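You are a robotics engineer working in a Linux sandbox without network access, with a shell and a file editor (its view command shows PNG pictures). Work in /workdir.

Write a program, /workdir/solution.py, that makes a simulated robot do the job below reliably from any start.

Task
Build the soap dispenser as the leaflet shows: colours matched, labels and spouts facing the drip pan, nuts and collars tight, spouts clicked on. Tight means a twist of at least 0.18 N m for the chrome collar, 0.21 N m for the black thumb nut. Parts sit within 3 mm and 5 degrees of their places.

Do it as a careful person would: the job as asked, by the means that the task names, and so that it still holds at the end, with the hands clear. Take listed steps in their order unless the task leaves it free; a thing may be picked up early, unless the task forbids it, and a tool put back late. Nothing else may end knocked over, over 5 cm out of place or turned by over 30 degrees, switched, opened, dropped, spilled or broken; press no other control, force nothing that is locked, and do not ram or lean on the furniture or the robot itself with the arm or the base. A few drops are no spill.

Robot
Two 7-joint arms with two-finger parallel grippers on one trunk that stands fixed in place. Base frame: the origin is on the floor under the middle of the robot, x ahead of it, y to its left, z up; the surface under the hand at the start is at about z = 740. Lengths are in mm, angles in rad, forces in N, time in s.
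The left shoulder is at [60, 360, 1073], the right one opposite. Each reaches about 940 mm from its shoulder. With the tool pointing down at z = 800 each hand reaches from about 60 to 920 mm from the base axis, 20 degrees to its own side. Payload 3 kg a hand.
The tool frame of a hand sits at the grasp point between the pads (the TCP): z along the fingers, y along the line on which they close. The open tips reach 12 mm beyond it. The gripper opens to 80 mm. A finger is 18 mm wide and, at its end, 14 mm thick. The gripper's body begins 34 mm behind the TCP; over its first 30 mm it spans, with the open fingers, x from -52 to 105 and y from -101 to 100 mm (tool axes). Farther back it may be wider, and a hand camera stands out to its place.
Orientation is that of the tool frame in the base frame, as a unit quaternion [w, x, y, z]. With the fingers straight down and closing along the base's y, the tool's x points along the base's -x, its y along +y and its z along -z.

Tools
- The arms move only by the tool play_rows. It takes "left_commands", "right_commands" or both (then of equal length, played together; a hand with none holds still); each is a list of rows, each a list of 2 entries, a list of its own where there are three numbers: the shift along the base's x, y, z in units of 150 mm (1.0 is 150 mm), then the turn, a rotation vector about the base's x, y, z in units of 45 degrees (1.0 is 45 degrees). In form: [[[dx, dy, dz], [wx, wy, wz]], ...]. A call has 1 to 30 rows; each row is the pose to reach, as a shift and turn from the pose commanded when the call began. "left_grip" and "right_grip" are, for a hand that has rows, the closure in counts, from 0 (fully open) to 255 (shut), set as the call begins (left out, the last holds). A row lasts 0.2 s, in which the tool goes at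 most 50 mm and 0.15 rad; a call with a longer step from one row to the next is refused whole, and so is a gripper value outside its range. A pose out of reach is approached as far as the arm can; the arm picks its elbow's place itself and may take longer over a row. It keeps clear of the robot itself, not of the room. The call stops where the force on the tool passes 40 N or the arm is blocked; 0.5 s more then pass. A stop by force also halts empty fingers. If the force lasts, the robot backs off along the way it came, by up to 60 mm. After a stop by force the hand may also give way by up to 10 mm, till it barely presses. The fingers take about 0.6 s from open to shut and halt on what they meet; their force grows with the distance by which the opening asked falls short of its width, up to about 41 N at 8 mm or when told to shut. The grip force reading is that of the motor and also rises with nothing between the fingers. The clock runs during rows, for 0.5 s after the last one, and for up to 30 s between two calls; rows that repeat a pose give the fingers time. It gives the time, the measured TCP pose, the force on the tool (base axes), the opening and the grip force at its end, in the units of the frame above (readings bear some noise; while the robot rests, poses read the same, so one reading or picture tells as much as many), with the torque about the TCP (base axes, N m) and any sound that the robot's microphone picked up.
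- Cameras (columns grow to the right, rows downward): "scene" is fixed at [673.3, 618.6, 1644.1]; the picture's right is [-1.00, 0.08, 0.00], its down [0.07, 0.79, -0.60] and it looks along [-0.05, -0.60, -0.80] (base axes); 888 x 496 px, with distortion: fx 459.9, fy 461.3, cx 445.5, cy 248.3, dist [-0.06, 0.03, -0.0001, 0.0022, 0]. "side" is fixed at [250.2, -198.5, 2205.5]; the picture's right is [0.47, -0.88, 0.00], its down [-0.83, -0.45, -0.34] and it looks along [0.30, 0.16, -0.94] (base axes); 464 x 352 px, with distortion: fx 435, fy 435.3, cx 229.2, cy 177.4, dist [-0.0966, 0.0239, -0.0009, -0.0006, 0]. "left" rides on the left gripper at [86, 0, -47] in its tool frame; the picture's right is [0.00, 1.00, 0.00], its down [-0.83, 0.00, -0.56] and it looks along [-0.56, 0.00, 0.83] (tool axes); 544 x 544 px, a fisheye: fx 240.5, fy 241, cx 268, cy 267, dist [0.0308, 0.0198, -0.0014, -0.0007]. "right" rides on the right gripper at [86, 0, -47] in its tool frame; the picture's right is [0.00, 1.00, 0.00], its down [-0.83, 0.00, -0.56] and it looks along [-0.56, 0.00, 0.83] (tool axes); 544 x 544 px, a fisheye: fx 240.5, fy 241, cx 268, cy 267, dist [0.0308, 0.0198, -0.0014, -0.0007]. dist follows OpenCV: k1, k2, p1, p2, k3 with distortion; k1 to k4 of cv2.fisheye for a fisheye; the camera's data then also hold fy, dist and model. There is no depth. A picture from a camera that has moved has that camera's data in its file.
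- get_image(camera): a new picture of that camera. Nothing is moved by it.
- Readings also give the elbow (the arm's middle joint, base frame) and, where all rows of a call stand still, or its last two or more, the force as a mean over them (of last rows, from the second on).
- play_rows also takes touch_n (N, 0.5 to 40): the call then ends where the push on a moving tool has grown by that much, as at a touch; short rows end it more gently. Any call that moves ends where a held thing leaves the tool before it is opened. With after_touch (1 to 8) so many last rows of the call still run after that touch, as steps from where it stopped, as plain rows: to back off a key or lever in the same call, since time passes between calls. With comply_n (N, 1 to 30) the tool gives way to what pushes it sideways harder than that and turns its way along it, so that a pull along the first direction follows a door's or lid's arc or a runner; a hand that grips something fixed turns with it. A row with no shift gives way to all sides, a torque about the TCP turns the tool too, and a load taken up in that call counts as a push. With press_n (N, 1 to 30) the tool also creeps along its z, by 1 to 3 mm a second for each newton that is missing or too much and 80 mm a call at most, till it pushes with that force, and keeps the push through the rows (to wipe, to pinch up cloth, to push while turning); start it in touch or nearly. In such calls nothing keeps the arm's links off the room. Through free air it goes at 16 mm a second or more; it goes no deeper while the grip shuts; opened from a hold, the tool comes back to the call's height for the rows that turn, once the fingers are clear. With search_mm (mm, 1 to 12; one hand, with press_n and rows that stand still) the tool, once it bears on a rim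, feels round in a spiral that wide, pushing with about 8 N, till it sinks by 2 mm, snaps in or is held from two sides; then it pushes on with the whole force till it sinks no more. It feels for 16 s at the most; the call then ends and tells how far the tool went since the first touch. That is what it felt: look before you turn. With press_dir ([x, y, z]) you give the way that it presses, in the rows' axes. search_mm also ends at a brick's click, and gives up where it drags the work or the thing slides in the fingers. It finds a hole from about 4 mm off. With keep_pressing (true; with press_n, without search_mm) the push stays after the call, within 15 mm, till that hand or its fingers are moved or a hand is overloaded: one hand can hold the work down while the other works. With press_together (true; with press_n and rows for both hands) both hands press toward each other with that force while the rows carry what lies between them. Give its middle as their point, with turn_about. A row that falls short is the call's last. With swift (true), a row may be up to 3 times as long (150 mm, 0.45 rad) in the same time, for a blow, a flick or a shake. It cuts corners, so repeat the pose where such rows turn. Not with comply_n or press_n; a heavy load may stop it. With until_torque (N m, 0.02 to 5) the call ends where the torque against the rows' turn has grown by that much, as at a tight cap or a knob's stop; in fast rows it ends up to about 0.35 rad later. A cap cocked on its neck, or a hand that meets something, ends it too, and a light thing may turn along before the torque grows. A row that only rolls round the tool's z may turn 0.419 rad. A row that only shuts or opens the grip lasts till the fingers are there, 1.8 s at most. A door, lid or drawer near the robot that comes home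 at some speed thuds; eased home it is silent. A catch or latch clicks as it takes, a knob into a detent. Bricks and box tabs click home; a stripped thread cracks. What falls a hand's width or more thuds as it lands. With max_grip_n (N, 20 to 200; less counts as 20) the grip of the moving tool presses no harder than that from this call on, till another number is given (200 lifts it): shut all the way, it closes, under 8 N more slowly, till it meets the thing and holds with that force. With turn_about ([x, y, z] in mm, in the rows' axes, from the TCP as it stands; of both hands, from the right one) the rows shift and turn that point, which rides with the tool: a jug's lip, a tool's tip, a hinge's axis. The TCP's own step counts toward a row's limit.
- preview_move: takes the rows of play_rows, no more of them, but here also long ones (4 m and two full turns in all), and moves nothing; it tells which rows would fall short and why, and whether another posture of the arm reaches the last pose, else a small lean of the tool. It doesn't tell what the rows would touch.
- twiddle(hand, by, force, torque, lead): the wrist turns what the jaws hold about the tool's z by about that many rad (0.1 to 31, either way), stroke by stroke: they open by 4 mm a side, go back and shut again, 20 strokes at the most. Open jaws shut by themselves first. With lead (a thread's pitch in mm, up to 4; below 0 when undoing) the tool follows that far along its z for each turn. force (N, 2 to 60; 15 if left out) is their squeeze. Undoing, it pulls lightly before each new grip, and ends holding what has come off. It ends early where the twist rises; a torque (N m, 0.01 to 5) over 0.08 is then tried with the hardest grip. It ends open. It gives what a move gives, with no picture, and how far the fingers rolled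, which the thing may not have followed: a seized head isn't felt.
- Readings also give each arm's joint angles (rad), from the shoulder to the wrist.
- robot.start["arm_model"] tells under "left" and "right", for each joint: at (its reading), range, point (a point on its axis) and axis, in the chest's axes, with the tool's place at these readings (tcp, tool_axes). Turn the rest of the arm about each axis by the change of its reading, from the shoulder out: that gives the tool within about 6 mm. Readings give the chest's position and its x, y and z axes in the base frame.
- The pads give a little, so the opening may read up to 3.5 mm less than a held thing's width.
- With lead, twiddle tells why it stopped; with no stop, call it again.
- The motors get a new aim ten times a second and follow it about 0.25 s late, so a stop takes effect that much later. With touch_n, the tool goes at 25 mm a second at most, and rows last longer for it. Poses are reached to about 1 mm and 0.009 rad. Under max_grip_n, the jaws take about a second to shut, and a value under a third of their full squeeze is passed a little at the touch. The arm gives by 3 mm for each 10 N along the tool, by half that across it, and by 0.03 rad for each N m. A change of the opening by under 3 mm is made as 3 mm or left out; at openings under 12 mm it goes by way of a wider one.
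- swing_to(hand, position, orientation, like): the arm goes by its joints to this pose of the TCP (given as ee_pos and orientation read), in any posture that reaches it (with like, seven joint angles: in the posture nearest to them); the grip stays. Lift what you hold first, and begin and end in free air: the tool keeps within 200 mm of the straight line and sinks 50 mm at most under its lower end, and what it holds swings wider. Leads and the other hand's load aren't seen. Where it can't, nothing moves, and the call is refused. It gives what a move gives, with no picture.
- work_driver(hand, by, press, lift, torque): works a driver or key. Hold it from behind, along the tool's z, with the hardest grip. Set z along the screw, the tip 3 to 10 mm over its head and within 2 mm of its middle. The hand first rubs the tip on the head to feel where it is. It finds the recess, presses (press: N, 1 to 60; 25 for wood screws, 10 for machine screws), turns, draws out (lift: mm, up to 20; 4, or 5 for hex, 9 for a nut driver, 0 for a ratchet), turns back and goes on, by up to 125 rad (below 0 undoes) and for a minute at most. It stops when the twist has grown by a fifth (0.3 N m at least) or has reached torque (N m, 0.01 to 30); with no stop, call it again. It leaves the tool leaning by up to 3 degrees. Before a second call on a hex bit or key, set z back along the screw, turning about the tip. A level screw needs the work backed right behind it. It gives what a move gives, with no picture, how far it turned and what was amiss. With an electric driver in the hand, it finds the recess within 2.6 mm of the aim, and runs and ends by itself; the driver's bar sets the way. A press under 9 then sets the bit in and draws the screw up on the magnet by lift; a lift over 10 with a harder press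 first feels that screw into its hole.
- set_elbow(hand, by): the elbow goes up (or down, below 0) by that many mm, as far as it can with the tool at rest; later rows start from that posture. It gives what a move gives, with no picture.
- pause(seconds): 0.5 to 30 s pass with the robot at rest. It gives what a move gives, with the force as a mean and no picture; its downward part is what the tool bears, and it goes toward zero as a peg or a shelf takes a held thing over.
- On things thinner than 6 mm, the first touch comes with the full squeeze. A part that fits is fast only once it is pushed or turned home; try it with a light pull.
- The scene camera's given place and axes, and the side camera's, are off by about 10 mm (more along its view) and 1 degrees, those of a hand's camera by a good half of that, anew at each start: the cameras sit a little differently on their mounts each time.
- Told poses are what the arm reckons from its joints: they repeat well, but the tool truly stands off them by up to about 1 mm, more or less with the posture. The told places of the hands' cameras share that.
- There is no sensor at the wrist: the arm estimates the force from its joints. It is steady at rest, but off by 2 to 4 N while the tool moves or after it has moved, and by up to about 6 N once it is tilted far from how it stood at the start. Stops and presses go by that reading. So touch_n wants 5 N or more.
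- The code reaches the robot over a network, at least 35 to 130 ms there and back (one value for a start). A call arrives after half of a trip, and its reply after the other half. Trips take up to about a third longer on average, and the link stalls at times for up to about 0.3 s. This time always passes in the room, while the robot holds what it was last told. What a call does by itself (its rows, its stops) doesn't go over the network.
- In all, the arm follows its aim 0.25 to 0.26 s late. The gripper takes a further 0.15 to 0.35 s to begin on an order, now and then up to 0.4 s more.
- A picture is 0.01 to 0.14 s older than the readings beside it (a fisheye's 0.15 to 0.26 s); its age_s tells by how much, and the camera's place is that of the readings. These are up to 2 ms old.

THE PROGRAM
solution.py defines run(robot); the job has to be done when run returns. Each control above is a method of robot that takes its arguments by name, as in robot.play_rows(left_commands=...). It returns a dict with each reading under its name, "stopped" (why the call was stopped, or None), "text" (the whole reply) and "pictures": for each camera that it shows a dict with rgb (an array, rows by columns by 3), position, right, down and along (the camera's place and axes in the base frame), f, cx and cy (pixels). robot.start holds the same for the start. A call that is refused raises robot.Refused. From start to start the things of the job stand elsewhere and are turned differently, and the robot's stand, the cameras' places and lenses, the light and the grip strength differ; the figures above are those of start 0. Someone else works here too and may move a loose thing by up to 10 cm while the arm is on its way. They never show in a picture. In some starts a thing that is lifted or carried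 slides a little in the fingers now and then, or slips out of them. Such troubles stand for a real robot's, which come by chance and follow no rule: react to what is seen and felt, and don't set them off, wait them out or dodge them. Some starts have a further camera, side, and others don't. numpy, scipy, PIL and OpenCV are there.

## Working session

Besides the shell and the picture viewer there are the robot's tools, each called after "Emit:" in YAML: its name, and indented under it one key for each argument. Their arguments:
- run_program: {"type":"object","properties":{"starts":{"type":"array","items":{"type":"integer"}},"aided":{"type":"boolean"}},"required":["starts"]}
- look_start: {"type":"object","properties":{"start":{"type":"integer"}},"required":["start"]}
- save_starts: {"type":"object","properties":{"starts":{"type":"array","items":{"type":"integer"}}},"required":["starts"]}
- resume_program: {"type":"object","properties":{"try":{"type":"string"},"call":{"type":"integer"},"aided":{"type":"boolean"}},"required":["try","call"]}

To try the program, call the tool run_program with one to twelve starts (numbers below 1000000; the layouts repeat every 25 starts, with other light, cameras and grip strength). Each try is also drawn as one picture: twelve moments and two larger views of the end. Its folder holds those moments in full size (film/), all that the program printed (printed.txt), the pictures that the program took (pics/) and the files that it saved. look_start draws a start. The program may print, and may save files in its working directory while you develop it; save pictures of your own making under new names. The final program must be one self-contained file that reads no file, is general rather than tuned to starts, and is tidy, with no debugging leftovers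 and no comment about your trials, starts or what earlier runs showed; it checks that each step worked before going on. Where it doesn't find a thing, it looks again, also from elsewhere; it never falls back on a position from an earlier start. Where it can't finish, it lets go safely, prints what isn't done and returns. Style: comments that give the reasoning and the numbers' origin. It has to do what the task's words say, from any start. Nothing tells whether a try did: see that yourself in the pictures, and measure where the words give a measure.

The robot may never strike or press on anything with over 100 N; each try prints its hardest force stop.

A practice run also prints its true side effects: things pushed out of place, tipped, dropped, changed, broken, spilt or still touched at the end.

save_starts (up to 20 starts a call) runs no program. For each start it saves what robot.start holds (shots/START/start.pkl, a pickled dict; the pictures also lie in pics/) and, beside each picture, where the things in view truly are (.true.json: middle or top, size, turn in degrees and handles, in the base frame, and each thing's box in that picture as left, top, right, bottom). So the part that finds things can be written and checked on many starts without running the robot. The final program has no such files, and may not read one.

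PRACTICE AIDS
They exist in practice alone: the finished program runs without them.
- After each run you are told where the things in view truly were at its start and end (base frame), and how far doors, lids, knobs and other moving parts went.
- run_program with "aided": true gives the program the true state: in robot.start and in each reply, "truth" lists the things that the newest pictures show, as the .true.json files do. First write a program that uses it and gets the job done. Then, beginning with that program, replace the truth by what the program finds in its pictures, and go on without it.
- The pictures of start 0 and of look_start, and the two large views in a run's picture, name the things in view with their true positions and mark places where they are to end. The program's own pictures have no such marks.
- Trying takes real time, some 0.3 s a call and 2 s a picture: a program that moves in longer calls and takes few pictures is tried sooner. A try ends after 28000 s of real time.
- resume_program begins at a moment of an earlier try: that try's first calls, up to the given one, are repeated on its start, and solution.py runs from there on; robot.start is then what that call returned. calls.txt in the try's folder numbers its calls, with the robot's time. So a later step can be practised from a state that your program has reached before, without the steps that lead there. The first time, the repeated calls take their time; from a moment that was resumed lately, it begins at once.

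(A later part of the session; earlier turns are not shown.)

View /workdir/v/a.png

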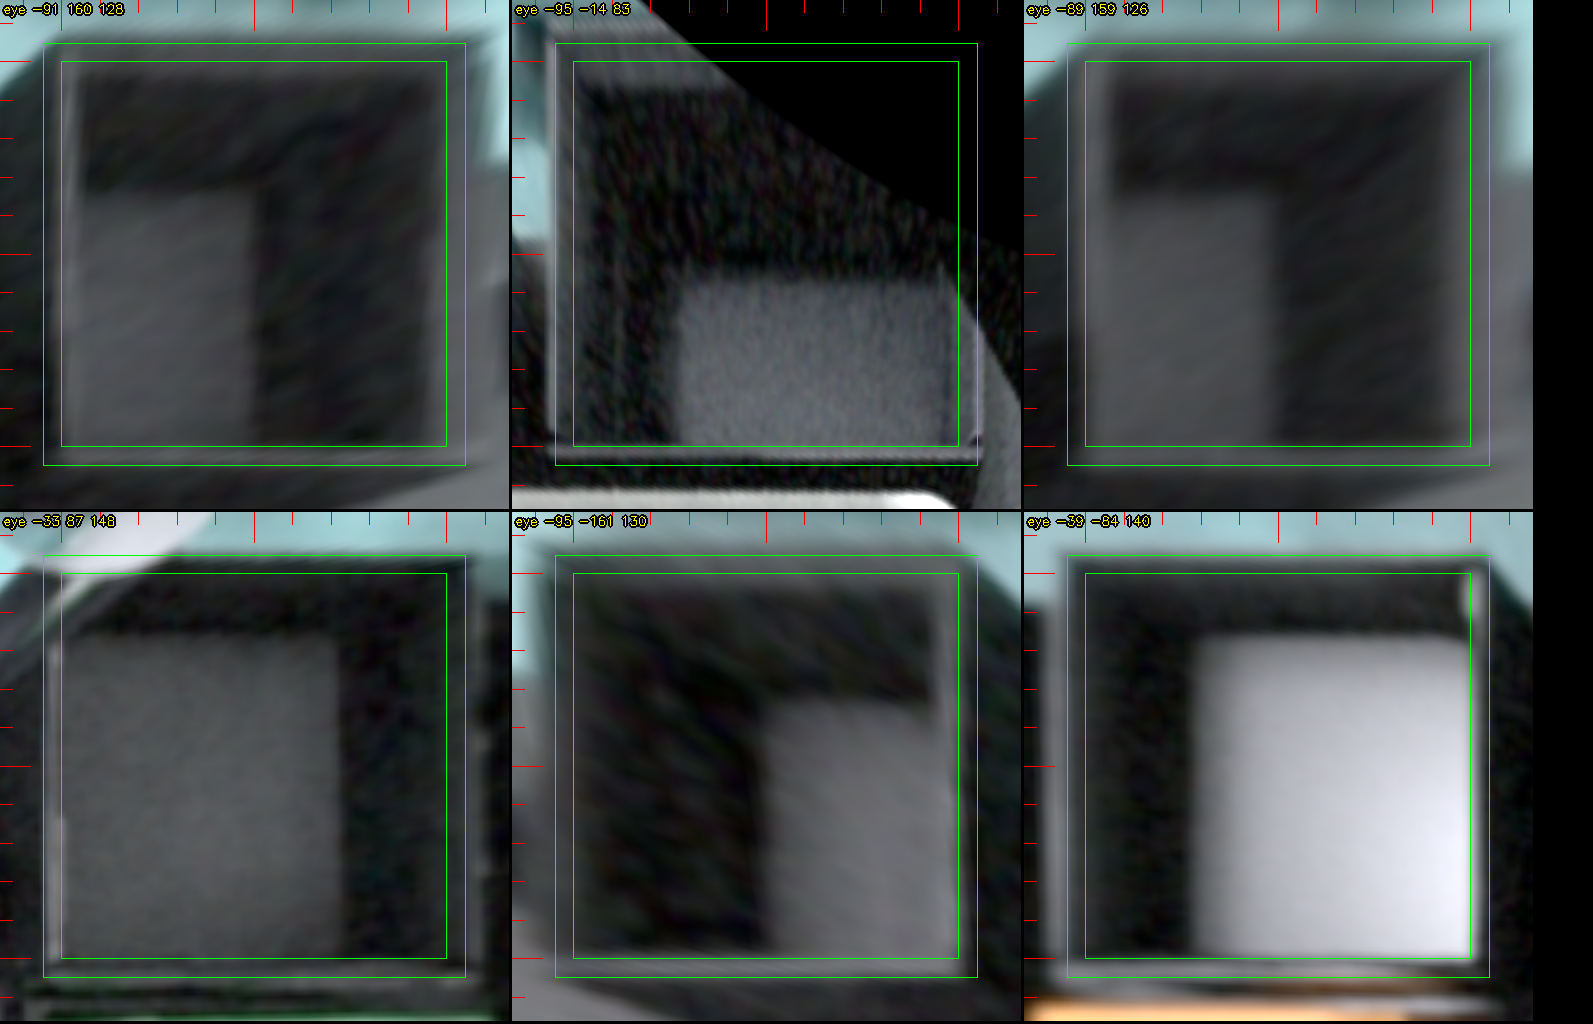

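```bash
cd /workdir && wc -l src/*.py dev/70_dev.py && cat src/10_geometry.py src/20_parts.py
```

```text
   247 src/10_geometry.py
   218 src/20_parts.py
   234 src/30_vision.py
   120 src/32_search.py
   275 src/34_world.py
   156 src/40_arm.py
   247 src/50_plan.py
   181 src/55_scout.py
   315 src/60_job.py
    66 dev/70_dev.py
  2059 total
import copy
import itertools
import types

import cv2
import numpy as np
from scipy import ndimage
from scipy.optimize import linprog
from scipy.spatial.transform import Rotation
from scipy.stats import siegelslopes

# --------------------------------------------------------------------------------------------
# Geometry. Lengths are in mm, angles in degrees unless said otherwise; a pose is a 4 x 4 matrix.
# --------------------------------------------------------------------------------------------

X, Y, Z = np.eye(3)


def unit(v):
    v = np.asarray(v, float)
    return v / (np.linalg.norm(v, axis=-1, keepdims=True) + 1e-12)


def pose(position=(0, 0, 0), axes=np.eye(3)):
    T = np.eye(4)
    T[:3, :3], T[:3, 3] = axes, position
    return T


def shift(*by):
    return pose(by if len(by) == 3 else by[0])


def turn(axis, degrees):
    return pose(axes=Rotation.from_rotvec(unit(axis) * np.radians(degrees)).as_matrix())


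def inverse(T):
    return pose(-T[:3, :3].T @ T[:3, 3], T[:3, :3].T)


def place(T, points):
    return np.asarray(points, float) @ T[:3, :3].T + T[:3, 3]


def about(point, T):
    """The motion T, with its turn taken about a point instead of the origin."""
    return shift(point) @ T @ shift(-np.asarray(point, float))


def screw(step):
    """The pose for a shift (mm) and a rotation vector (rad), given as six numbers."""
    return pose(step[:3], Rotation.from_rotvec(step[3:6]).as_matrix())


def rotation_vector(T):
    return Rotation.from_matrix(T[:3, :3]).as_rotvec()


def unscrew(T):
    return np.r_[T[:3, 3], rotation_vector(T)]


def angle_between(a, b):
    return np.degrees(np.arccos(np.clip(unit(a) @ unit(b), -1, 1)))


def swing(a, b):
    """The shortest turn that takes direction a to direction b."""
    axis = np.cross(a, b)
    if np.linalg.norm(axis) < 1e-9:
        axis = np.cross(a, X if abs(unit(a)[0]) < 0.9 else Y)
    return turn(axis, angle_between(a, b))


def apart(A, B):
    """How far two poses differ: (mm, degrees)."""
    return np.linalg.norm(A[:3, 3] - B[:3, 3]), np.degrees(np.linalg.norm(rotation_vector(inverse(A) @ B)))


def heading(v):
    return np.degrees(np.arctan2(v[1], v[0]))


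def wrap(degrees):
    return (degrees + 180) % 360 - 180


class Solids:
    """Boxes and cylinders (round about their z). They hide things and stand in the hand's way."""

    def __init__(self, frames=(), halves=(), rounds=(), fillets=()):
        self.frames = np.array(frames, float).reshape(-1, 4, 4)
        self.halves = np.array(halves, float).reshape(-1, 3)
        self.rounds = np.array(rounds, bool)
        self.fillets = np.array(fillets, float)

    def __add__(self, other):
        return Solids(*(np.concatenate([getattr(self, k), getattr(other, k)])
                        for k in ("frames", "halves", "rounds", "fillets")))

    def at(self, T):
        return Solids(T @ self.frames, self.halves, self.rounds, self.fillets)

    def only(self, keep):
        return Solids(self.frames[keep], self.halves[keep], self.rounds[keep], self.fillets[keep])

    def local(self, points):
        return (points[None] - self.frames[:, None, :3, 3]) @ self.frames[:, :3, :3]

    def distance(self, points):
        """For each point, the distance to the nearest solid; below 0 inside one."""
        if not len(self.frames) or not len(points):
            return np.full(len(points), 1e3)
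        p = np.abs(self.local(points))
        q = p - self.halves[:, None]
        r = self.rounds
        q[r, :, 0] = np.hypot(p[r, :, 0], p[r, :, 1]) - self.halves[r, :1]
        q[r, :, 1] = -1e3
        outside = np.sqrt((np.maximum(q, 0) ** 2).sum(-1))
        return (outside + np.minimum(q.max(-1), 0)).min(0)

    def cut(self, points, ends, grow):
        """Where the ways from the points to the ends enter and leave each solid, from 0 to 1."""
        half = np.maximum(self.halves + np.reshape(grow, (-1, 1)), 0.05)[:, None]
        a = self.local(points)
        d = self.local(ends) - a
        d[np.abs(d) < 1e-9] = 1e-9
        t0, t1 = (-half - a) / d, (half - a) / d
        enter, leave = np.minimum(t0, t1).max(-1), np.maximum(t0, t1).min(-1)
        r = self.rounds
        if r.any():
            aa, dd = a[r, :, :2], d[r, :, :2]
            qa, qb = (dd * dd).sum(-1), (aa * dd).sum(-1)
            disc = qb * qb - qa * ((aa * aa).sum(-1) - half[r, :, 0] ** 2)
            root = np.sqrt(np.maximum(disc, 0))
            enter[r] = np.where(disc > 0, np.maximum(enter[r], (-qb - root) / qa), np.inf)
            leave[r] = np.minimum(leave[r], (-qb + root) / qa)
        return enter, leave

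    def hide(self, points, eye, grow=0.0):
        """Which of the points cannot be seen from the eye."""
        if not len(self.frames) or not len(points):
            return np.zeros(len(points), bool)
        # Only solids near the bundle of sight lines need the exact test.
        middle = points.mean(0)
        to_eye = eye - middle
        centres = self.frames[:, :3, 3] - middle
        along = np.clip(centres @ to_eye / (to_eye @ to_eye), 0, 1)
        off = np.linalg.norm(centres - along[:, None] * to_eye, axis=1)
        spread = np.linalg.norm(points - middle, axis=1).max()
        near = self.only(off < spread + np.linalg.norm(self.halves, axis=1) + abs(grow))
        # A solid shrinks by a little more than its fillet takes off a corner (0.3 r), so that it
        # does not hide its own edges.
        enter, leave = near.cut(points, eye[None], grow - 0.2 - 0.32 * near.fillets)
        return ((enter < leave) & (leave > 0) & (enter < 1)).any(0)

    def skin(self, spacing):
        """Points spread over the solids' surfaces."""
        out = []
        for frame, half, is_round in zip(self.frames, self.halves, self.rounds):
            axes = [np.linspace(-h, h, int(np.ceil(2 * h / spacing)) + 1) for h in half]
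            if is_round:
                rings = [(half[0], z) for z in axes[2]]
                rings += [(r, z) for r in np.arange(0, half[0] - 1, spacing) for z in (-half[2], half[2])]
                for r, z in rings:
                    a = np.linspace(0, 2 * np.pi, int(2 * np.pi * r / spacing) + 4, endpoint=False)
                    out.append(place(frame, np.stack([r * np.cos(a), r * np.sin(a), z + 0 * a], 1)))
            else:
                p = np.stack(np.meshgrid(*axes), -1).reshape(-1, 3)
                out.append(place(frame, p[(np.abs(p) > half - 1e-6).any(1)]))
        return np.concatenate(out) if out else np.zeros((0, 3))


class Shape:
    """A part's model: points along the edges that pictures show, and the solids it is made of.

    Each edge point has a tangent, the normals of the two faces that meet there, and a radius by
    which the edge is rounded. The side of a cylinder is its axis with that radius and no faces.
    """

    def __init__(self, spacing=2.5):
        self.spacing = spacing
        self.edges = np.zeros((0, 14))
        self.solids = Solids()

    def add(self, points, tangent, face1, face2, radius=0.0, crease=True):
        n = len(points)
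        columns = [np.broadcast_to(c, (n, 3)) for c in (points, tangent, face1, face2)]
        self.edges = np.vstack([self.edges, np.column_stack(columns + [np.full(n, radius), np.full(n, crease)])])

    def line(self, a, b, face1, face2, radius=0.0, crease=True):
        a, b = np.array(a, float), np.array(b, float)
        n = max(1, int(np.linalg.norm(b - a) / self.spacing + 0.537))
        self.add(a + np.outer((np.arange(n) + 0.5) / n, b - a), unit(b - a), face1, face2, radius, crease)

    def ring(self, radius, z, up, outward=1, fillet=0.0, centre=(0, 0), crease=True):
        """The rim of a cylinder's end (facing up or down), or of a hole in it (outward = -1)."""
        n = max(10, int(2 * np.pi * radius / self.spacing + 0.537))
        a = (np.arange(n) + 0.5) * 2 * np.pi / n
        out = np.stack([np.cos(a), np.sin(a), 0 * a], 1)
        self.add(out * (radius - outward * fillet) + [*centre, z - up * fillet], np.cross(Z, out),
                 outward * out, up * Z, fillet, crease)

    def block(self, low, high, fillet=0.0, frame=np.eye(4), is_round=False):
        low, high = np.array(low, float), np.array(high, float)
        self.solids += Solids([frame @ shift((low + high) / 2)], [(high - low) / 2], [is_round], [fillet])

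    def box(self, low, high, fillet=0.0, frame=np.eye(4), crease=True, foot=True, solid=True):
        if solid:
            self.block(low, high, fillet, frame)
        inner = np.array([np.add(low, fillet), np.subtract(high, fillet)], float)
        for k, i, j in itertools.product(range(3), range(2), range(2)):
            u, v = (k + 1) % 3, (k + 2) % 3
            ends = inner.copy()
            ends[:, u], ends[:, v] = inner[i, u], inner[j, v]
            if foot or ends[1, 2] > inner[0, 2]:
                self.line(*place(frame, ends), (2 * i - 1) * frame[:3, u], (2 * j - 1) * frame[:3, v], fillet, crease)

    def cylinder(self, radius, z0, z1, fillet=0.0, centre=(0, 0), ends=(-1, 1), sides=True):
        cx, cy = centre
        self.block((cx - radius, cy - radius, z0), (cx + radius, cy + radius, z1), fillet, is_round=True)
        for up in ends:
            self.ring(radius, z1 if up > 0 else z0, up, 1, fillet, centre)
        if sides:
            bottom, top = (cx, cy, z0 + fillet), (cx, cy, z1 - fillet)
            self.line(bottom, top, 0 * Z, 0 * Z, radius)
            self.line(top, bottom, 0 * Z, 0 * Z, radius)

    def contour(self, T, eye):
        """The edges that face the eye: points, tangents, outward normals, and which are outline."""
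        e = self.edges
        points, tangent, face1, face2, radius = e[:, :3], e[:, 3:6], e[:, 6:9], e[:, 9:12], e[:, 12:13]
        sight = place(inverse(T), eye) - points
        across = sight - tangent * (sight * tangent).sum(1, keepdims=True)
        side = unit(np.cross(tangent, sight))
        both = face1 + face2
        side[(side * both).sum(1) < 0] *= -1
        front1, front2 = (face1 * sight).sum(1) > 0, (face2 * sight).sum(1) > 0
        outline = (front1 != front2) | ~both.any(1)
        # A rounded edge shows where the sight line grazes it.
        sine = np.minimum(radius / np.linalg.norm(across, axis=1, keepdims=True), 0.9)
        grazed = side * np.sqrt(1 - sine ** 2) + unit(across) * sine
        points = points + radius * np.where(outline[:, None], grazed, unit(both))
        keep = outline | (front1 & front2 & (e[:, 13] > 0))
        R = T[:3, :3]
        return place(T, points[keep]), tangent[keep] @ R.T, side[keep] @ R.T, outline[keep], np.flatnonzero(keep)


# --------------------------------------------------------------------------------------------
# The kit. Sizes were measured in close-up pictures. A part's frame has z up and x away from the
# drip pan, as it sits in the dispenser.
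# --------------------------------------------------------------------------------------------

TABLE, MAT = 740.0, 8.0                    # the table's height (from the task), the mat's thickness
PITCH, POSTS = 72.0, 130.0                 # from the middle pocket to the next, and to a post
POCKETS = {"green": PITCH, "orange": 0.0, "purple": -PITCH}      # as on the leaflet
LABEL = np.array([(-24.5, y, z) for y in np.linspace(-10, 10, 7) for z in np.linspace(38, 71, 9)])      # on a flask


def hand_solids(gap):
    """The gripper in its tool frame: fingers (the first four solids), body, camera and wrist."""
    s = Shape()
    for side in (np.eye(4), turn(Z, 180)):
        s.block((-9, gap / 2, -7), (9, gap / 2 + 14.5, 12.25), frame=side)
        s.block((-10.5, gap / 2 + 1, -36), (10.5, gap / 2 + 26, -7), frame=side)
    s.block((-22, -102, -110), (22, 102, -34))
    s.block((-52, -17, -78), (-22, 17, -42))
    s.block((-45, -45, -210), (45, 45, -105), is_round=True)
    s.block((22, -17, -80), (105, 17, -47))
    return s.solids


def pads_shape():
    """The outline of the two black pads at full opening, as the hand's camera sees it."""
    s = Shape(1)
    for side in (1, -1):
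        corners = np.array([(8.8, 43, 9.5), (8.8, 49.6, 9.5), (8.8, 49.6, -4.95),
                            (-10.35, 49.6, -4.95), (-10.35, 43, -4.95)]) * (1, side, 1)
        for a, b in zip(corners, corners[1:]):
            s.line(a + unit(b - a), b - unit(b - a), X - Z, Z - X)
    return s


def mat_shape():
    s = Shape(12)
    s.box((-160, -390, -MAT), (160, 390, 0), foot=False)
    return s


def bench_shape():
    """In the mat's frame: the table, the mat, and what is fixed on and beside it."""
    s = Shape()
    s.block((-194, -594, -60), (420, 594, -MAT))
    s.block((-160, -390, -MAT), (160, 390, 0))
    s.block((90, -368, 90), (130, -202, 94))                     # the pump rack
    for y in (-368, -206):
        s.block((90, y, 0), (130, y + 4, 90))
    for y in (205, 275, 345):                                    # tile holders
        s.block((-125, y - 25, 0), (-115, y + 25, 9))
    for y in (-100, 100):                                        # the bar's rests
        s.block((105, y - 5, 0), (141, y + 5, 12))
    for y in (-215, -280, -345):                                 # pegs
        s.block((22, y - 3, 0), (28, y + 3, 9), is_round=True)
    s.block((72, 426, -MAT), (360, 610, 70))                     # the tub of cloths
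    s.block((95, 440, 70), (330, 595, 85))
    return s


def leaflet_shape():
    """An A3 sheet on a stand that slopes by 60 degrees, with 10 mm to spare at each side."""
    s = Shape(12)
    s.box((0, -220, -5), (305, 220, 1), frame=turn(Y, -60))
    s.block((-5, -220, 0), (5, 220, 8))
    return s


def base_shape():
    s = Shape(5)
    s.box((-101, -146.5, -12), (31.6, 146.5, 0), 1, crease=False)
    for y in POCKETS.values():
        for k in range(4):
            wall = shift(0, y, 0) @ turn(Z, 90 * k)
            s.block((25, -27.4, 0), (27.4, 27.4, 18), frame=wall)
            s.line(*place(wall, [(25, -25, 18), (25, 25, 18)]), -wall[:3, 0], Z)
            s.line(*place(wall, [(27.4, -27.4, 18), (27.4, 27.4, 18)]), wall[:3, 0], Z)
        for x in (-40, -32):                                     # the walls of the tile's slot
            s.block((x, y - 25, 0), (x + 2, y + 25, 10))
    for y in (-POSTS, POSTS):
        s.spacing = 4
        s.cylinder(8, 0, 90, centre=(0, y), ends=(1,))
        s.spacing = 2
        s.cylinder(4, 90, 107, 0.5, centre=(0, y), ends=(1,))
    return s


def bar_shape():
    s = Shape(5)
    s.box((-21, -145, 0), (21, 145, 5), 0.3, solid=False)
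    s.spacing = 3
    for y in POCKETS.values():
        s.ring(13, 5, 1, -1, centre=(0, y))
    for y in (-POSTS, POSTS):
        s.ring(4.2, 5, 1, -1, centre=(0, y))
    for x in (-21, 13):
        s.block((x, -145, 0), (x + 8, 145, 5))
    for y0, y1 in ((-145, -85.5), (-58.5, -13.5), (13.5, 58.5), (85.5, 145)):
        s.block((-13, y0, 0), (13, y1, 5))
    return s


def pan_shape():
    s = Shape(4)
    s.box((-23.5, -95, 0), (23.5, 95, 14), 1, crease=False, solid=False)
    s.block((-23.5, -95, 0), (23.5, 95, 4), 1)
    for k, (u, v) in enumerate([(23.5, 95), (95, 23.5)] * 2):
        s.block((u - 3, -v, 0), (u, v, 14), 1, turn(Z, 90 * k))
    return s


def grid_shape():
    s = Shape(6)
    for x in np.linspace(-18, 18, 5):
        s.box((x - 1.5, -87, 0), (x + 1.5, 87, 8), foot=abs(x) > 17)
    s.spacing = 2
    for y in (-91, -2, 87):
        s.box((-19.5, y, 0), (19.5, y + 4, 8), foot=y != -2)
    s.box((-2, -12, 8), (2, 12, 20), foot=False)
    return s


def tile_shape():
    s = Shape(2)
    s.box((-2, -22, 0), (2, 22, 28), 0.5, crease=False)
    return s


def flask_shape():
    s = Shape(3)
    s.box((-24, -24, 0), (24, 24, 90), 5, crease=False)
    s.spacing = 2
    s.cylinder(12, 90, 111, 0.7, ends=(1,))
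    s.ring(8.5, 111, 1, -1)
    return s


def pump_shape():
    """The origin is under the flange."""
    s = Shape(1.5)
    s.cylinder(4, 11, 31, 0.5, ends=(1,))
    s.cylinder(7, 2, 11, 0.5, ends=(1,))
    s.cylinder(12, 0, 2, 0.3)
    s.spacing = 3
    s.cylinder(7.5, -26, 0, ends=(-1,))
    s.cylinder(2.5, -90, -26, ends=())
    return s


def collar_shape():
    """Its side is a mirror and shows no edges; its top does."""
    s = Shape(2)
    s.block((-17, -17, 0), (17, 17, 17), 1, is_round=True)
    s.ring(16, 18, 1)
    s.ring(7.6, 18, 1, -1)
    return s


def nut_shape():
    """A knurled disc on a hub."""
    s = Shape(2)
    s.cylinder(8, 0, 4, ends=(-1,))
    s.cylinder(13.5, 4, 14.5, 0.5)
    s.ring(4, 14.5, 1, -1)
    s.ring(4, 0, -1, -1)
    return s


def spout_shape():
    s = Shape(2)
    s.cylinder(11.75, 0, 23, 1)
    s.ring(4.5, 0, -1, -1)
    s.box((-57.5, -3.8, -3.5), (-10, 3.8, 3.5), 0.5, shift(0, 0, 18.6) @ turn(Y, -3.5), crease=False)
    return s


class Kind:
    """What is known of a kind of part.

    fold: in how many turns about z it is the same part (0: in any turn); looks: the same for its
    outline alone. lying: the turns that bring it to rest in other ways than upright. seen: the
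    evidence that it has to reach, which is more than other things of the kit give for its shape.
    """

    def __init__(self, name, shape, fold=1, looks=None, tone=None, lying=(), seen=0.3):
        self.name, self.shape, self.fold, self.tone, self.seen = name, shape, fold, tone, seen
        self.looks = fold if looks is None else looks
        self.skin = shape.solids.skin(3 if np.ptp(shape.edges[:, :3]) < 350 else 40)
        self.middle = (self.skin.min(0) + self.skin.max(0)) / 2
        self.radius = np.linalg.norm(self.skin - self.middle, axis=1).max()
        self.rests = [self.resting(R) for R in (np.eye(4), *lying)]
        self.stands = name not in ("tile", "pump")               # these need a holder to stay upright

    def resting(self, R):
        """The pose that is turned so and has its lowest point at height 0."""
        return shift(0, 0, -place(R, self.skin)[:, 2].min()) @ R

    def nearest_rest(self, T):
        """The way of resting that is nearest to a pose, be it turned about its z to a like outline."""
        spins = np.arange(self.looks) * 360 / self.looks if self.looks else [heading(T[2]) - 90]
        return max((rest @ turn(Z, -spin) for rest in self.rests for spin in spins), key=lambda rest: rest[2, :3] @ T[2, :3])


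KINDS = {kind.name: kind for kind in (
    Kind("leaflet", leaflet_shape()),
    Kind("base", base_shape()),
    Kind("pan", pan_shape(), 2, seen=0.55),
    Kind("grid", grid_shape(), 2, seen=0.37),
    Kind("tile", tile_shape(), 1, 2, lying=[turn(Y, 90)]),
    Kind("flask", flask_shape(), 1, 4, lying=[turn(X, 90)]),
    Kind("bar", bar_shape(), 2),
    Kind("nut", nut_shape(), 0, tone="black", lying=[turn(X, 90), turn(X, 180)]),
    Kind("pump", pump_shape(), 0, lying=[turn(X, 84)]),
    Kind("collar", collar_shape(), 0, seen=0.5),
    # On its side a spout rests on its cylinder and the tip of its arm; upside down, on its top.
    Kind("spout", spout_shape(), lying=[turn(Y, -8) @ turn(X, 90), turn(Y, -8) @ turn(X, -90), turn(X, 180)]))}
```

```bash
cd /workdir && cat src/30_vision.py
```

```text
# --------------------------------------------------------------------------------------------
# Seeing: pictures of the hand cameras, and fitting models to the edges in them.
# --------------------------------------------------------------------------------------------

# Hue (degrees), how far from it still counts, and the least saturation.
HUES = {"teal": (178, 24, 0.16), "orange": (28, 13, 0.36), "green": (128, 27, 0.22), "purple": (272, 35, 0.2)}
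TONES = [*HUES, "black"]


def sample(image, uv):
    uv = np.asarray(uv, np.float32)
    return cv2.remap(image, uv[..., 0], uv[..., 1], cv2.INTER_LINEAR)


class Camera:
    """What is learnt about a hand's camera: how it sits on its mount, how far its arm stands off
    the told poses, and its colour cast."""

    def __init__(self):
        self.nominal, self.mount, self.drift, self.whites = None, np.eye(4), np.eye(4), []

    def balance(self, rgb):
        """Scale the colours so that the table, the largest pale thing in view, is a neutral 180."""
        pixels = rgb[::6, ::6].reshape(-1, 3).astype(np.float32)
        pale = pixels[pixels.min(1) > np.percentile(pixels.min(1), 88)]
        if len(self.whites) < 9:                                 # close-ups show too little table
            self.whites.append(np.median(pale, axis=0))
        return rgb * (180 / np.median(self.whites, axis=0)).astype(np.float32)


class View:
    """One picture of a fisheye camera."""

    def __init__(self, picture, camera, tool, gap):
        # The camera is rigid with the tool, so its place follows from the tool's: the fingers and
        # what they hold then always stand at the same place in the picture.
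        if camera.nominal is None:
            axes = Rotation.from_matrix(np.transpose([picture[k] for k in ("right", "down", "along")]))
            camera.nominal = inverse(tool) @ pose(picture["position"], axes.as_matrix())
        self.told, self.camera = tool @ camera.nominal, camera
        self.focal, self.centre = np.array([picture["f"], picture["fy"]]), np.array([picture["cx"], picture["cy"]])
        self.dist = [*picture["dist"][::-1], 1]
        self.tool, self.hand = tool, hand_solids(gap).only(slice(0, 5)).at(tool)
        self.image = cv2.GaussianBlur(camera.balance(picture["rgb"]), (0, 0), 0.6)
        # Most of a picture is smooth, so the median step between pixels is the grain.
        middle = self.image[100:300, 100:440]
        self.grain = max(float(np.median(np.linalg.norm(np.diff(middle, axis=0), axis=-1))), 1.5)
        hue, saturation, value = cv2.split(cv2.cvtColor(cv2.GaussianBlur(self.image, (0, 0), 0.8), cv2.COLOR_RGB2HSV))
        tones = [np.clip((spread - np.abs(wrap(hue - middle))) / 8 + 0.5, 0, 1)
                 * np.clip((saturation - least) / 0.1 + 0.5, 0, 1) * np.clip(value / 15 - 1, 0, 1)
                 for middle, spread, least in HUES.values()]
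        tones.append(np.clip((85 - value) / 25, 0, 1) * np.clip((0.35 - saturation) / 0.1, 0, 1))
        self.tones = {name: (255 * t).astype(np.uint8) for name, t in zip(TONES, tones)}

    def moved(self, tool):
        """The same camera with its open hand at another pose, to tell what it would see there."""
        view = copy.copy(self)
        view.told, view.hand = tool @ self.camera.nominal, hand_solids(80).only(slice(0, 5)).at(tool)
        return view

    @property
    def T(self):
        return self.camera.drift @ self.told @ self.camera.mount

    @property
    def eye(self):
        return self.T[:3, 3]

    def project(self, points):
        c = place(inverse(self.T), points)
        r = np.hypot(c[..., 0], c[..., 1]) + 1e-9
        angle = np.arctan2(r, c[..., 2])
        scale = angle * np.polyval(self.dist, np.minimum(angle, 1.6) ** 2) / r
        return c[..., :2] * scale[..., None] * self.focal + self.centre

    def rays(self, uv):
        """Sight lines in the camera's own axes."""
        q = (uv - self.centre) / self.focal
        angle = bent = np.linalg.norm(q, axis=-1, keepdims=True) + 1e-12
        for _ in range(6):
            angle = bent / np.polyval(self.dist, angle ** 2)
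        return np.concatenate([q * np.sin(angle) / bent, np.cos(angle)], -1)

    def sees(self, points, margin=1.5):
        """Which points lie inside the picture's circle and are not behind the hand."""
        uv = self.project(points)
        size = np.array(self.image.shape[1::-1])
        inside = (np.linalg.norm(uv - self.centre, axis=-1) < 1.18 * self.focal[0]) & ((uv > 5) & (uv < size - 6)).all(-1)
        inside[inside] = ~self.hand.hide(points[inside], self.eye, margin)
        return inside

    def contour(self, shape, T, others):
        """The shape's visible edge points, with their pixels, directions there and outward normals.
        The other solids may hide it; None says that nothing does, not even the hand."""
        points, tangent, outward, outline, _ = shape.contour(T, self.eye)
        keep = np.ones(len(points), bool)
        if others is not None:
            keep = self.sees(points)
            keep[keep] = ~(shape.solids.at(T) + others).hide(points[keep], self.eye)
        points, uv = points[keep], self.project(points[keep])
        along = self.project(points + 0.3 * tangent[keep]) - uv
        # An edge seen end on has many points in few pixels: they count for less.
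        weight = np.minimum(np.linalg.norm(along, axis=1) / 0.3, 1)
        along = unit(along)
        across = np.stack([-along[:, 1], along[:, 0]], 1)
        across[((self.project(points + 0.3 * outward[keep]) - uv) * across).sum(1) < 0] *= -1
        return points, uv, along, across, outline[keep], weight

    def match(self, shape, T, others, reach, tone=None):
        """Look across each model edge for an edge in the picture, within reach (pixels).

        Returns the model points, the planes through the eye and the edges found (as normals in
        the camera's axes), and weights. With a tone, only edges where that tone ends count.
        """
        points, uv, along, across, outline, weight = self.contour(shape, T, others)
        if not len(points):
            return points, points, weight
        steps = np.arange(-reach - 1, reach + 1.01, 0.5)
        image = self.image if tone is None else self.tones[tone]
        profile = sum(sample(image, uv[:, None] + across[:, None] * steps[:, None] + k * along[:, None])
                      .astype(np.float32) for k in (-1.5, 0, 1.5)) / 3
        fall = profile[:, :-2] - profile[:, 2:]
        slope = np.linalg.norm(fall, axis=-1) / self.grain if tone is None else fall * outline[:, None] / 8
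        peak = (slope[:, 1:-1] >= slope[:, 2:]) & (slope[:, 1:-1] > slope[:, :-2]) & (slope[:, 1:-1] > 1.5)
        merit = peak * np.clip(slope[:, 1:-1], 0, 16) ** 0.7 * np.exp(-0.5 * (steps[2:-2] / (0.6 * reach)) ** 2)
        i = np.flatnonzero(peak.any(1))
        j = merit[i].argmax(1) + 1
        before, at, after = slope[i, j - 1], slope[i, j], slope[i, j + 1]
        found = uv[i] + across[i] * (steps[j + 1] + 0.25 * (before - after) / (before - 2 * at + after - 1e-6))[:, None]
        planes = unit(np.cross(self.rays(found), self.rays(found + 0.5 * along[i])))
        return points[i], planes, weight[i] * np.minimum(at / 6, 1)

    def residuals(self, points, planes):
        """Pixels between model points and the edges found, and how these change with a small
        screw motion of the points in the base frame, and of the camera in its own."""
        local = place(inverse(self.T), points)
        normal = planes * self.focal[0] / np.linalg.norm(local, axis=1, keepdims=True)
        world = normal @ self.T[:3, :3].T
        return (local * normal).sum(1), np.hstack([world, np.cross(points, world)]), -np.hstack([normal, np.cross(local, normal)])

    def evidence(self, shape, T, others, tone=None):
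        """How well the picture bears the shape out: (sum of agreement, sum of weights).

        An edge that runs the model's way counts up to +1, one across it -1, so that clutter gives 0.
        """
        points, uv, along, across, outline, weight = self.contour(shape, T, others)
        if not len(points):
            return 0.0, 0.0
        spots = uv[:, None] + across[:, None] * np.array([-0.6, 0, 0.6])[:, None]
        a, b = (((sample(self.image, spots + 0.7 * d[:, None]) - sample(self.image, spots - 0.7 * d[:, None])) ** 2)
                .sum(-1).mean(-1) for d in (across, along))
        agreement = (a - b) / (a + b + (4 * self.grain) ** 2)
        if tone:
            inside = sample(self.tones[tone], uv[:, None] + across[:, None] * np.array([-2.5, -1.2, 2.0])[:, None]) / 255
            agreement *= np.where(outline, inside[:, :2].max(1), inside.max(1))
        weight = weight * (200 / np.linalg.norm(points - self.eye, axis=1)) ** 2
        return float(agreement @ weight), float(weight.sum())


def robust_step(residual, slopes, weight, prior, offset, scale):
    """The step that best removes the residuals, with outliers set aside and a prior held to."""
    step = np.zeros(len(offset))
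    for _ in range(5):
        w = weight / (1 + ((residual + slopes @ step) / scale) ** 2) ** 2
        step = -np.linalg.solve(slopes.T @ (slopes * w[:, None]) + prior, slopes.T @ (w * residual) + prior @ offset)
    return step


def lever(frame):
    """Turns a small screw motion in the frame's axes, about its origin, into one in the base frame."""
    R, p = frame[:3, :3], frame[:3, 3]
    return np.block([[R, np.cross(p, R.T).T], [np.zeros((3, 3)), R]])


def stiffness(doubt):
    """The prior for doubts given in mm and degrees."""
    return np.diag(1 / np.r_[doubt[:3], np.radians(doubt[3:])] ** 2)


def fit(shape, T, views, others, doubt, frame=None, reaches=(5, 4, 3, 2, 1.5), tone=None):
    """Refine a pose. The doubt in it is given along and about the axes of the frame."""
    frame = shift(T[:3, 3]) if frame is None else frame
    moved = np.eye(4)
    for reach in reaches:
        now = frame @ moved @ inverse(frame) @ T
        rows = []
        for view in views:
            points, planes, weight = view.match(shape, now, others, reach, tone)
            residual, slopes, _ = view.residuals(points, planes)
            rows.append((residual, slopes @ lever(frame), weight))
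        moved = screw(robust_step(*map(np.concatenate, zip(*rows)), stiffness(doubt), unscrew(moved), 0.3 * reach)) @ moved
    return frame @ moved @ inverse(frame) @ T


def calibrate(views, things, others, reaches, tone=None, mounts=True):
    """Fit the cameras' mounts and the arms' drifts together with the places of things that lie flat."""
    cameras = list({view.camera: None for view in views})
    n, m = len(things), len(cameras)
    # The task puts a hand's camera about 6 mm and half a degree off, and the tool 1 mm.
    doubts = ([(50, 50, 1e-3, 1e-3, 1e-3, 20)] * n + [(3, 3, 3, 0.3, 0.3, 0.3)] * m
              + [(0.3, 0.3, 0.3, 0.02, 0.02, 0.02)] * m)
    prior = np.diag(np.concatenate([np.diag(stiffness(d)) for d in doubts]))
    middle = shift(things[0].T[:3, 3])
    for reach in reaches:
        rows = []
        for (k, thing), view in itertools.product(enumerate(things), views):
            points, planes, weight = view.match(thing.shape, thing.T, others(thing), reach, tone)
            residual, by_motion, by_mount = view.residuals(points, planes)
            slopes, c = np.zeros((len(points), n + 2 * m, 6)), cameras.index(view.camera)
            slopes[:, k] = by_motion @ lever(shift(thing.T[:3, 3]))
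            slopes[:, n + c], slopes[:, n + m + c] = by_mount * mounts, -by_motion @ lever(middle)
            rows.append((residual, slopes.reshape(-1, 6 * len(doubts)), weight))
        so_far = ([np.zeros(6)] * n + [unscrew(c.mount) * mounts for c in cameras]
                  + [unscrew(inverse(middle) @ c.drift @ middle) for c in cameras])
        steps = robust_step(*map(np.concatenate, zip(*rows)), prior, np.concatenate(so_far), 0.3 * reach)
        steps = [screw(step) for step in steps.reshape(-1, 6)]
        for thing, step in zip(things, steps):
            thing.T = about(thing.T[:3, 3], step) @ thing.T
        for c, camera in enumerate(cameras):
            camera.mount = camera.mount @ steps[n + c]
            camera.drift = about(middle[:3, 3], steps[n + m + c]) @ camera.drift


def centre_on_pads(camera, views):
    """Correct a camera's place by its view of the pads, which the arm's own errors don't touch."""
    shifts = []
    for view in views:
        if view.camera is camera:
            tool = camera.drift @ view.tool
            seen = fit(pads_shape(), tool, [view], None, (3, 3, 3, 1e-3, 1e-3, 1e-3), reaches=(8, 6, 4, 3, 2))
            shifts.append((tool - seen)[:3, 3] @ view.T[:3, :3])
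    camera.mount = camera.mount @ shift(np.median(shifts, axis=0))
```

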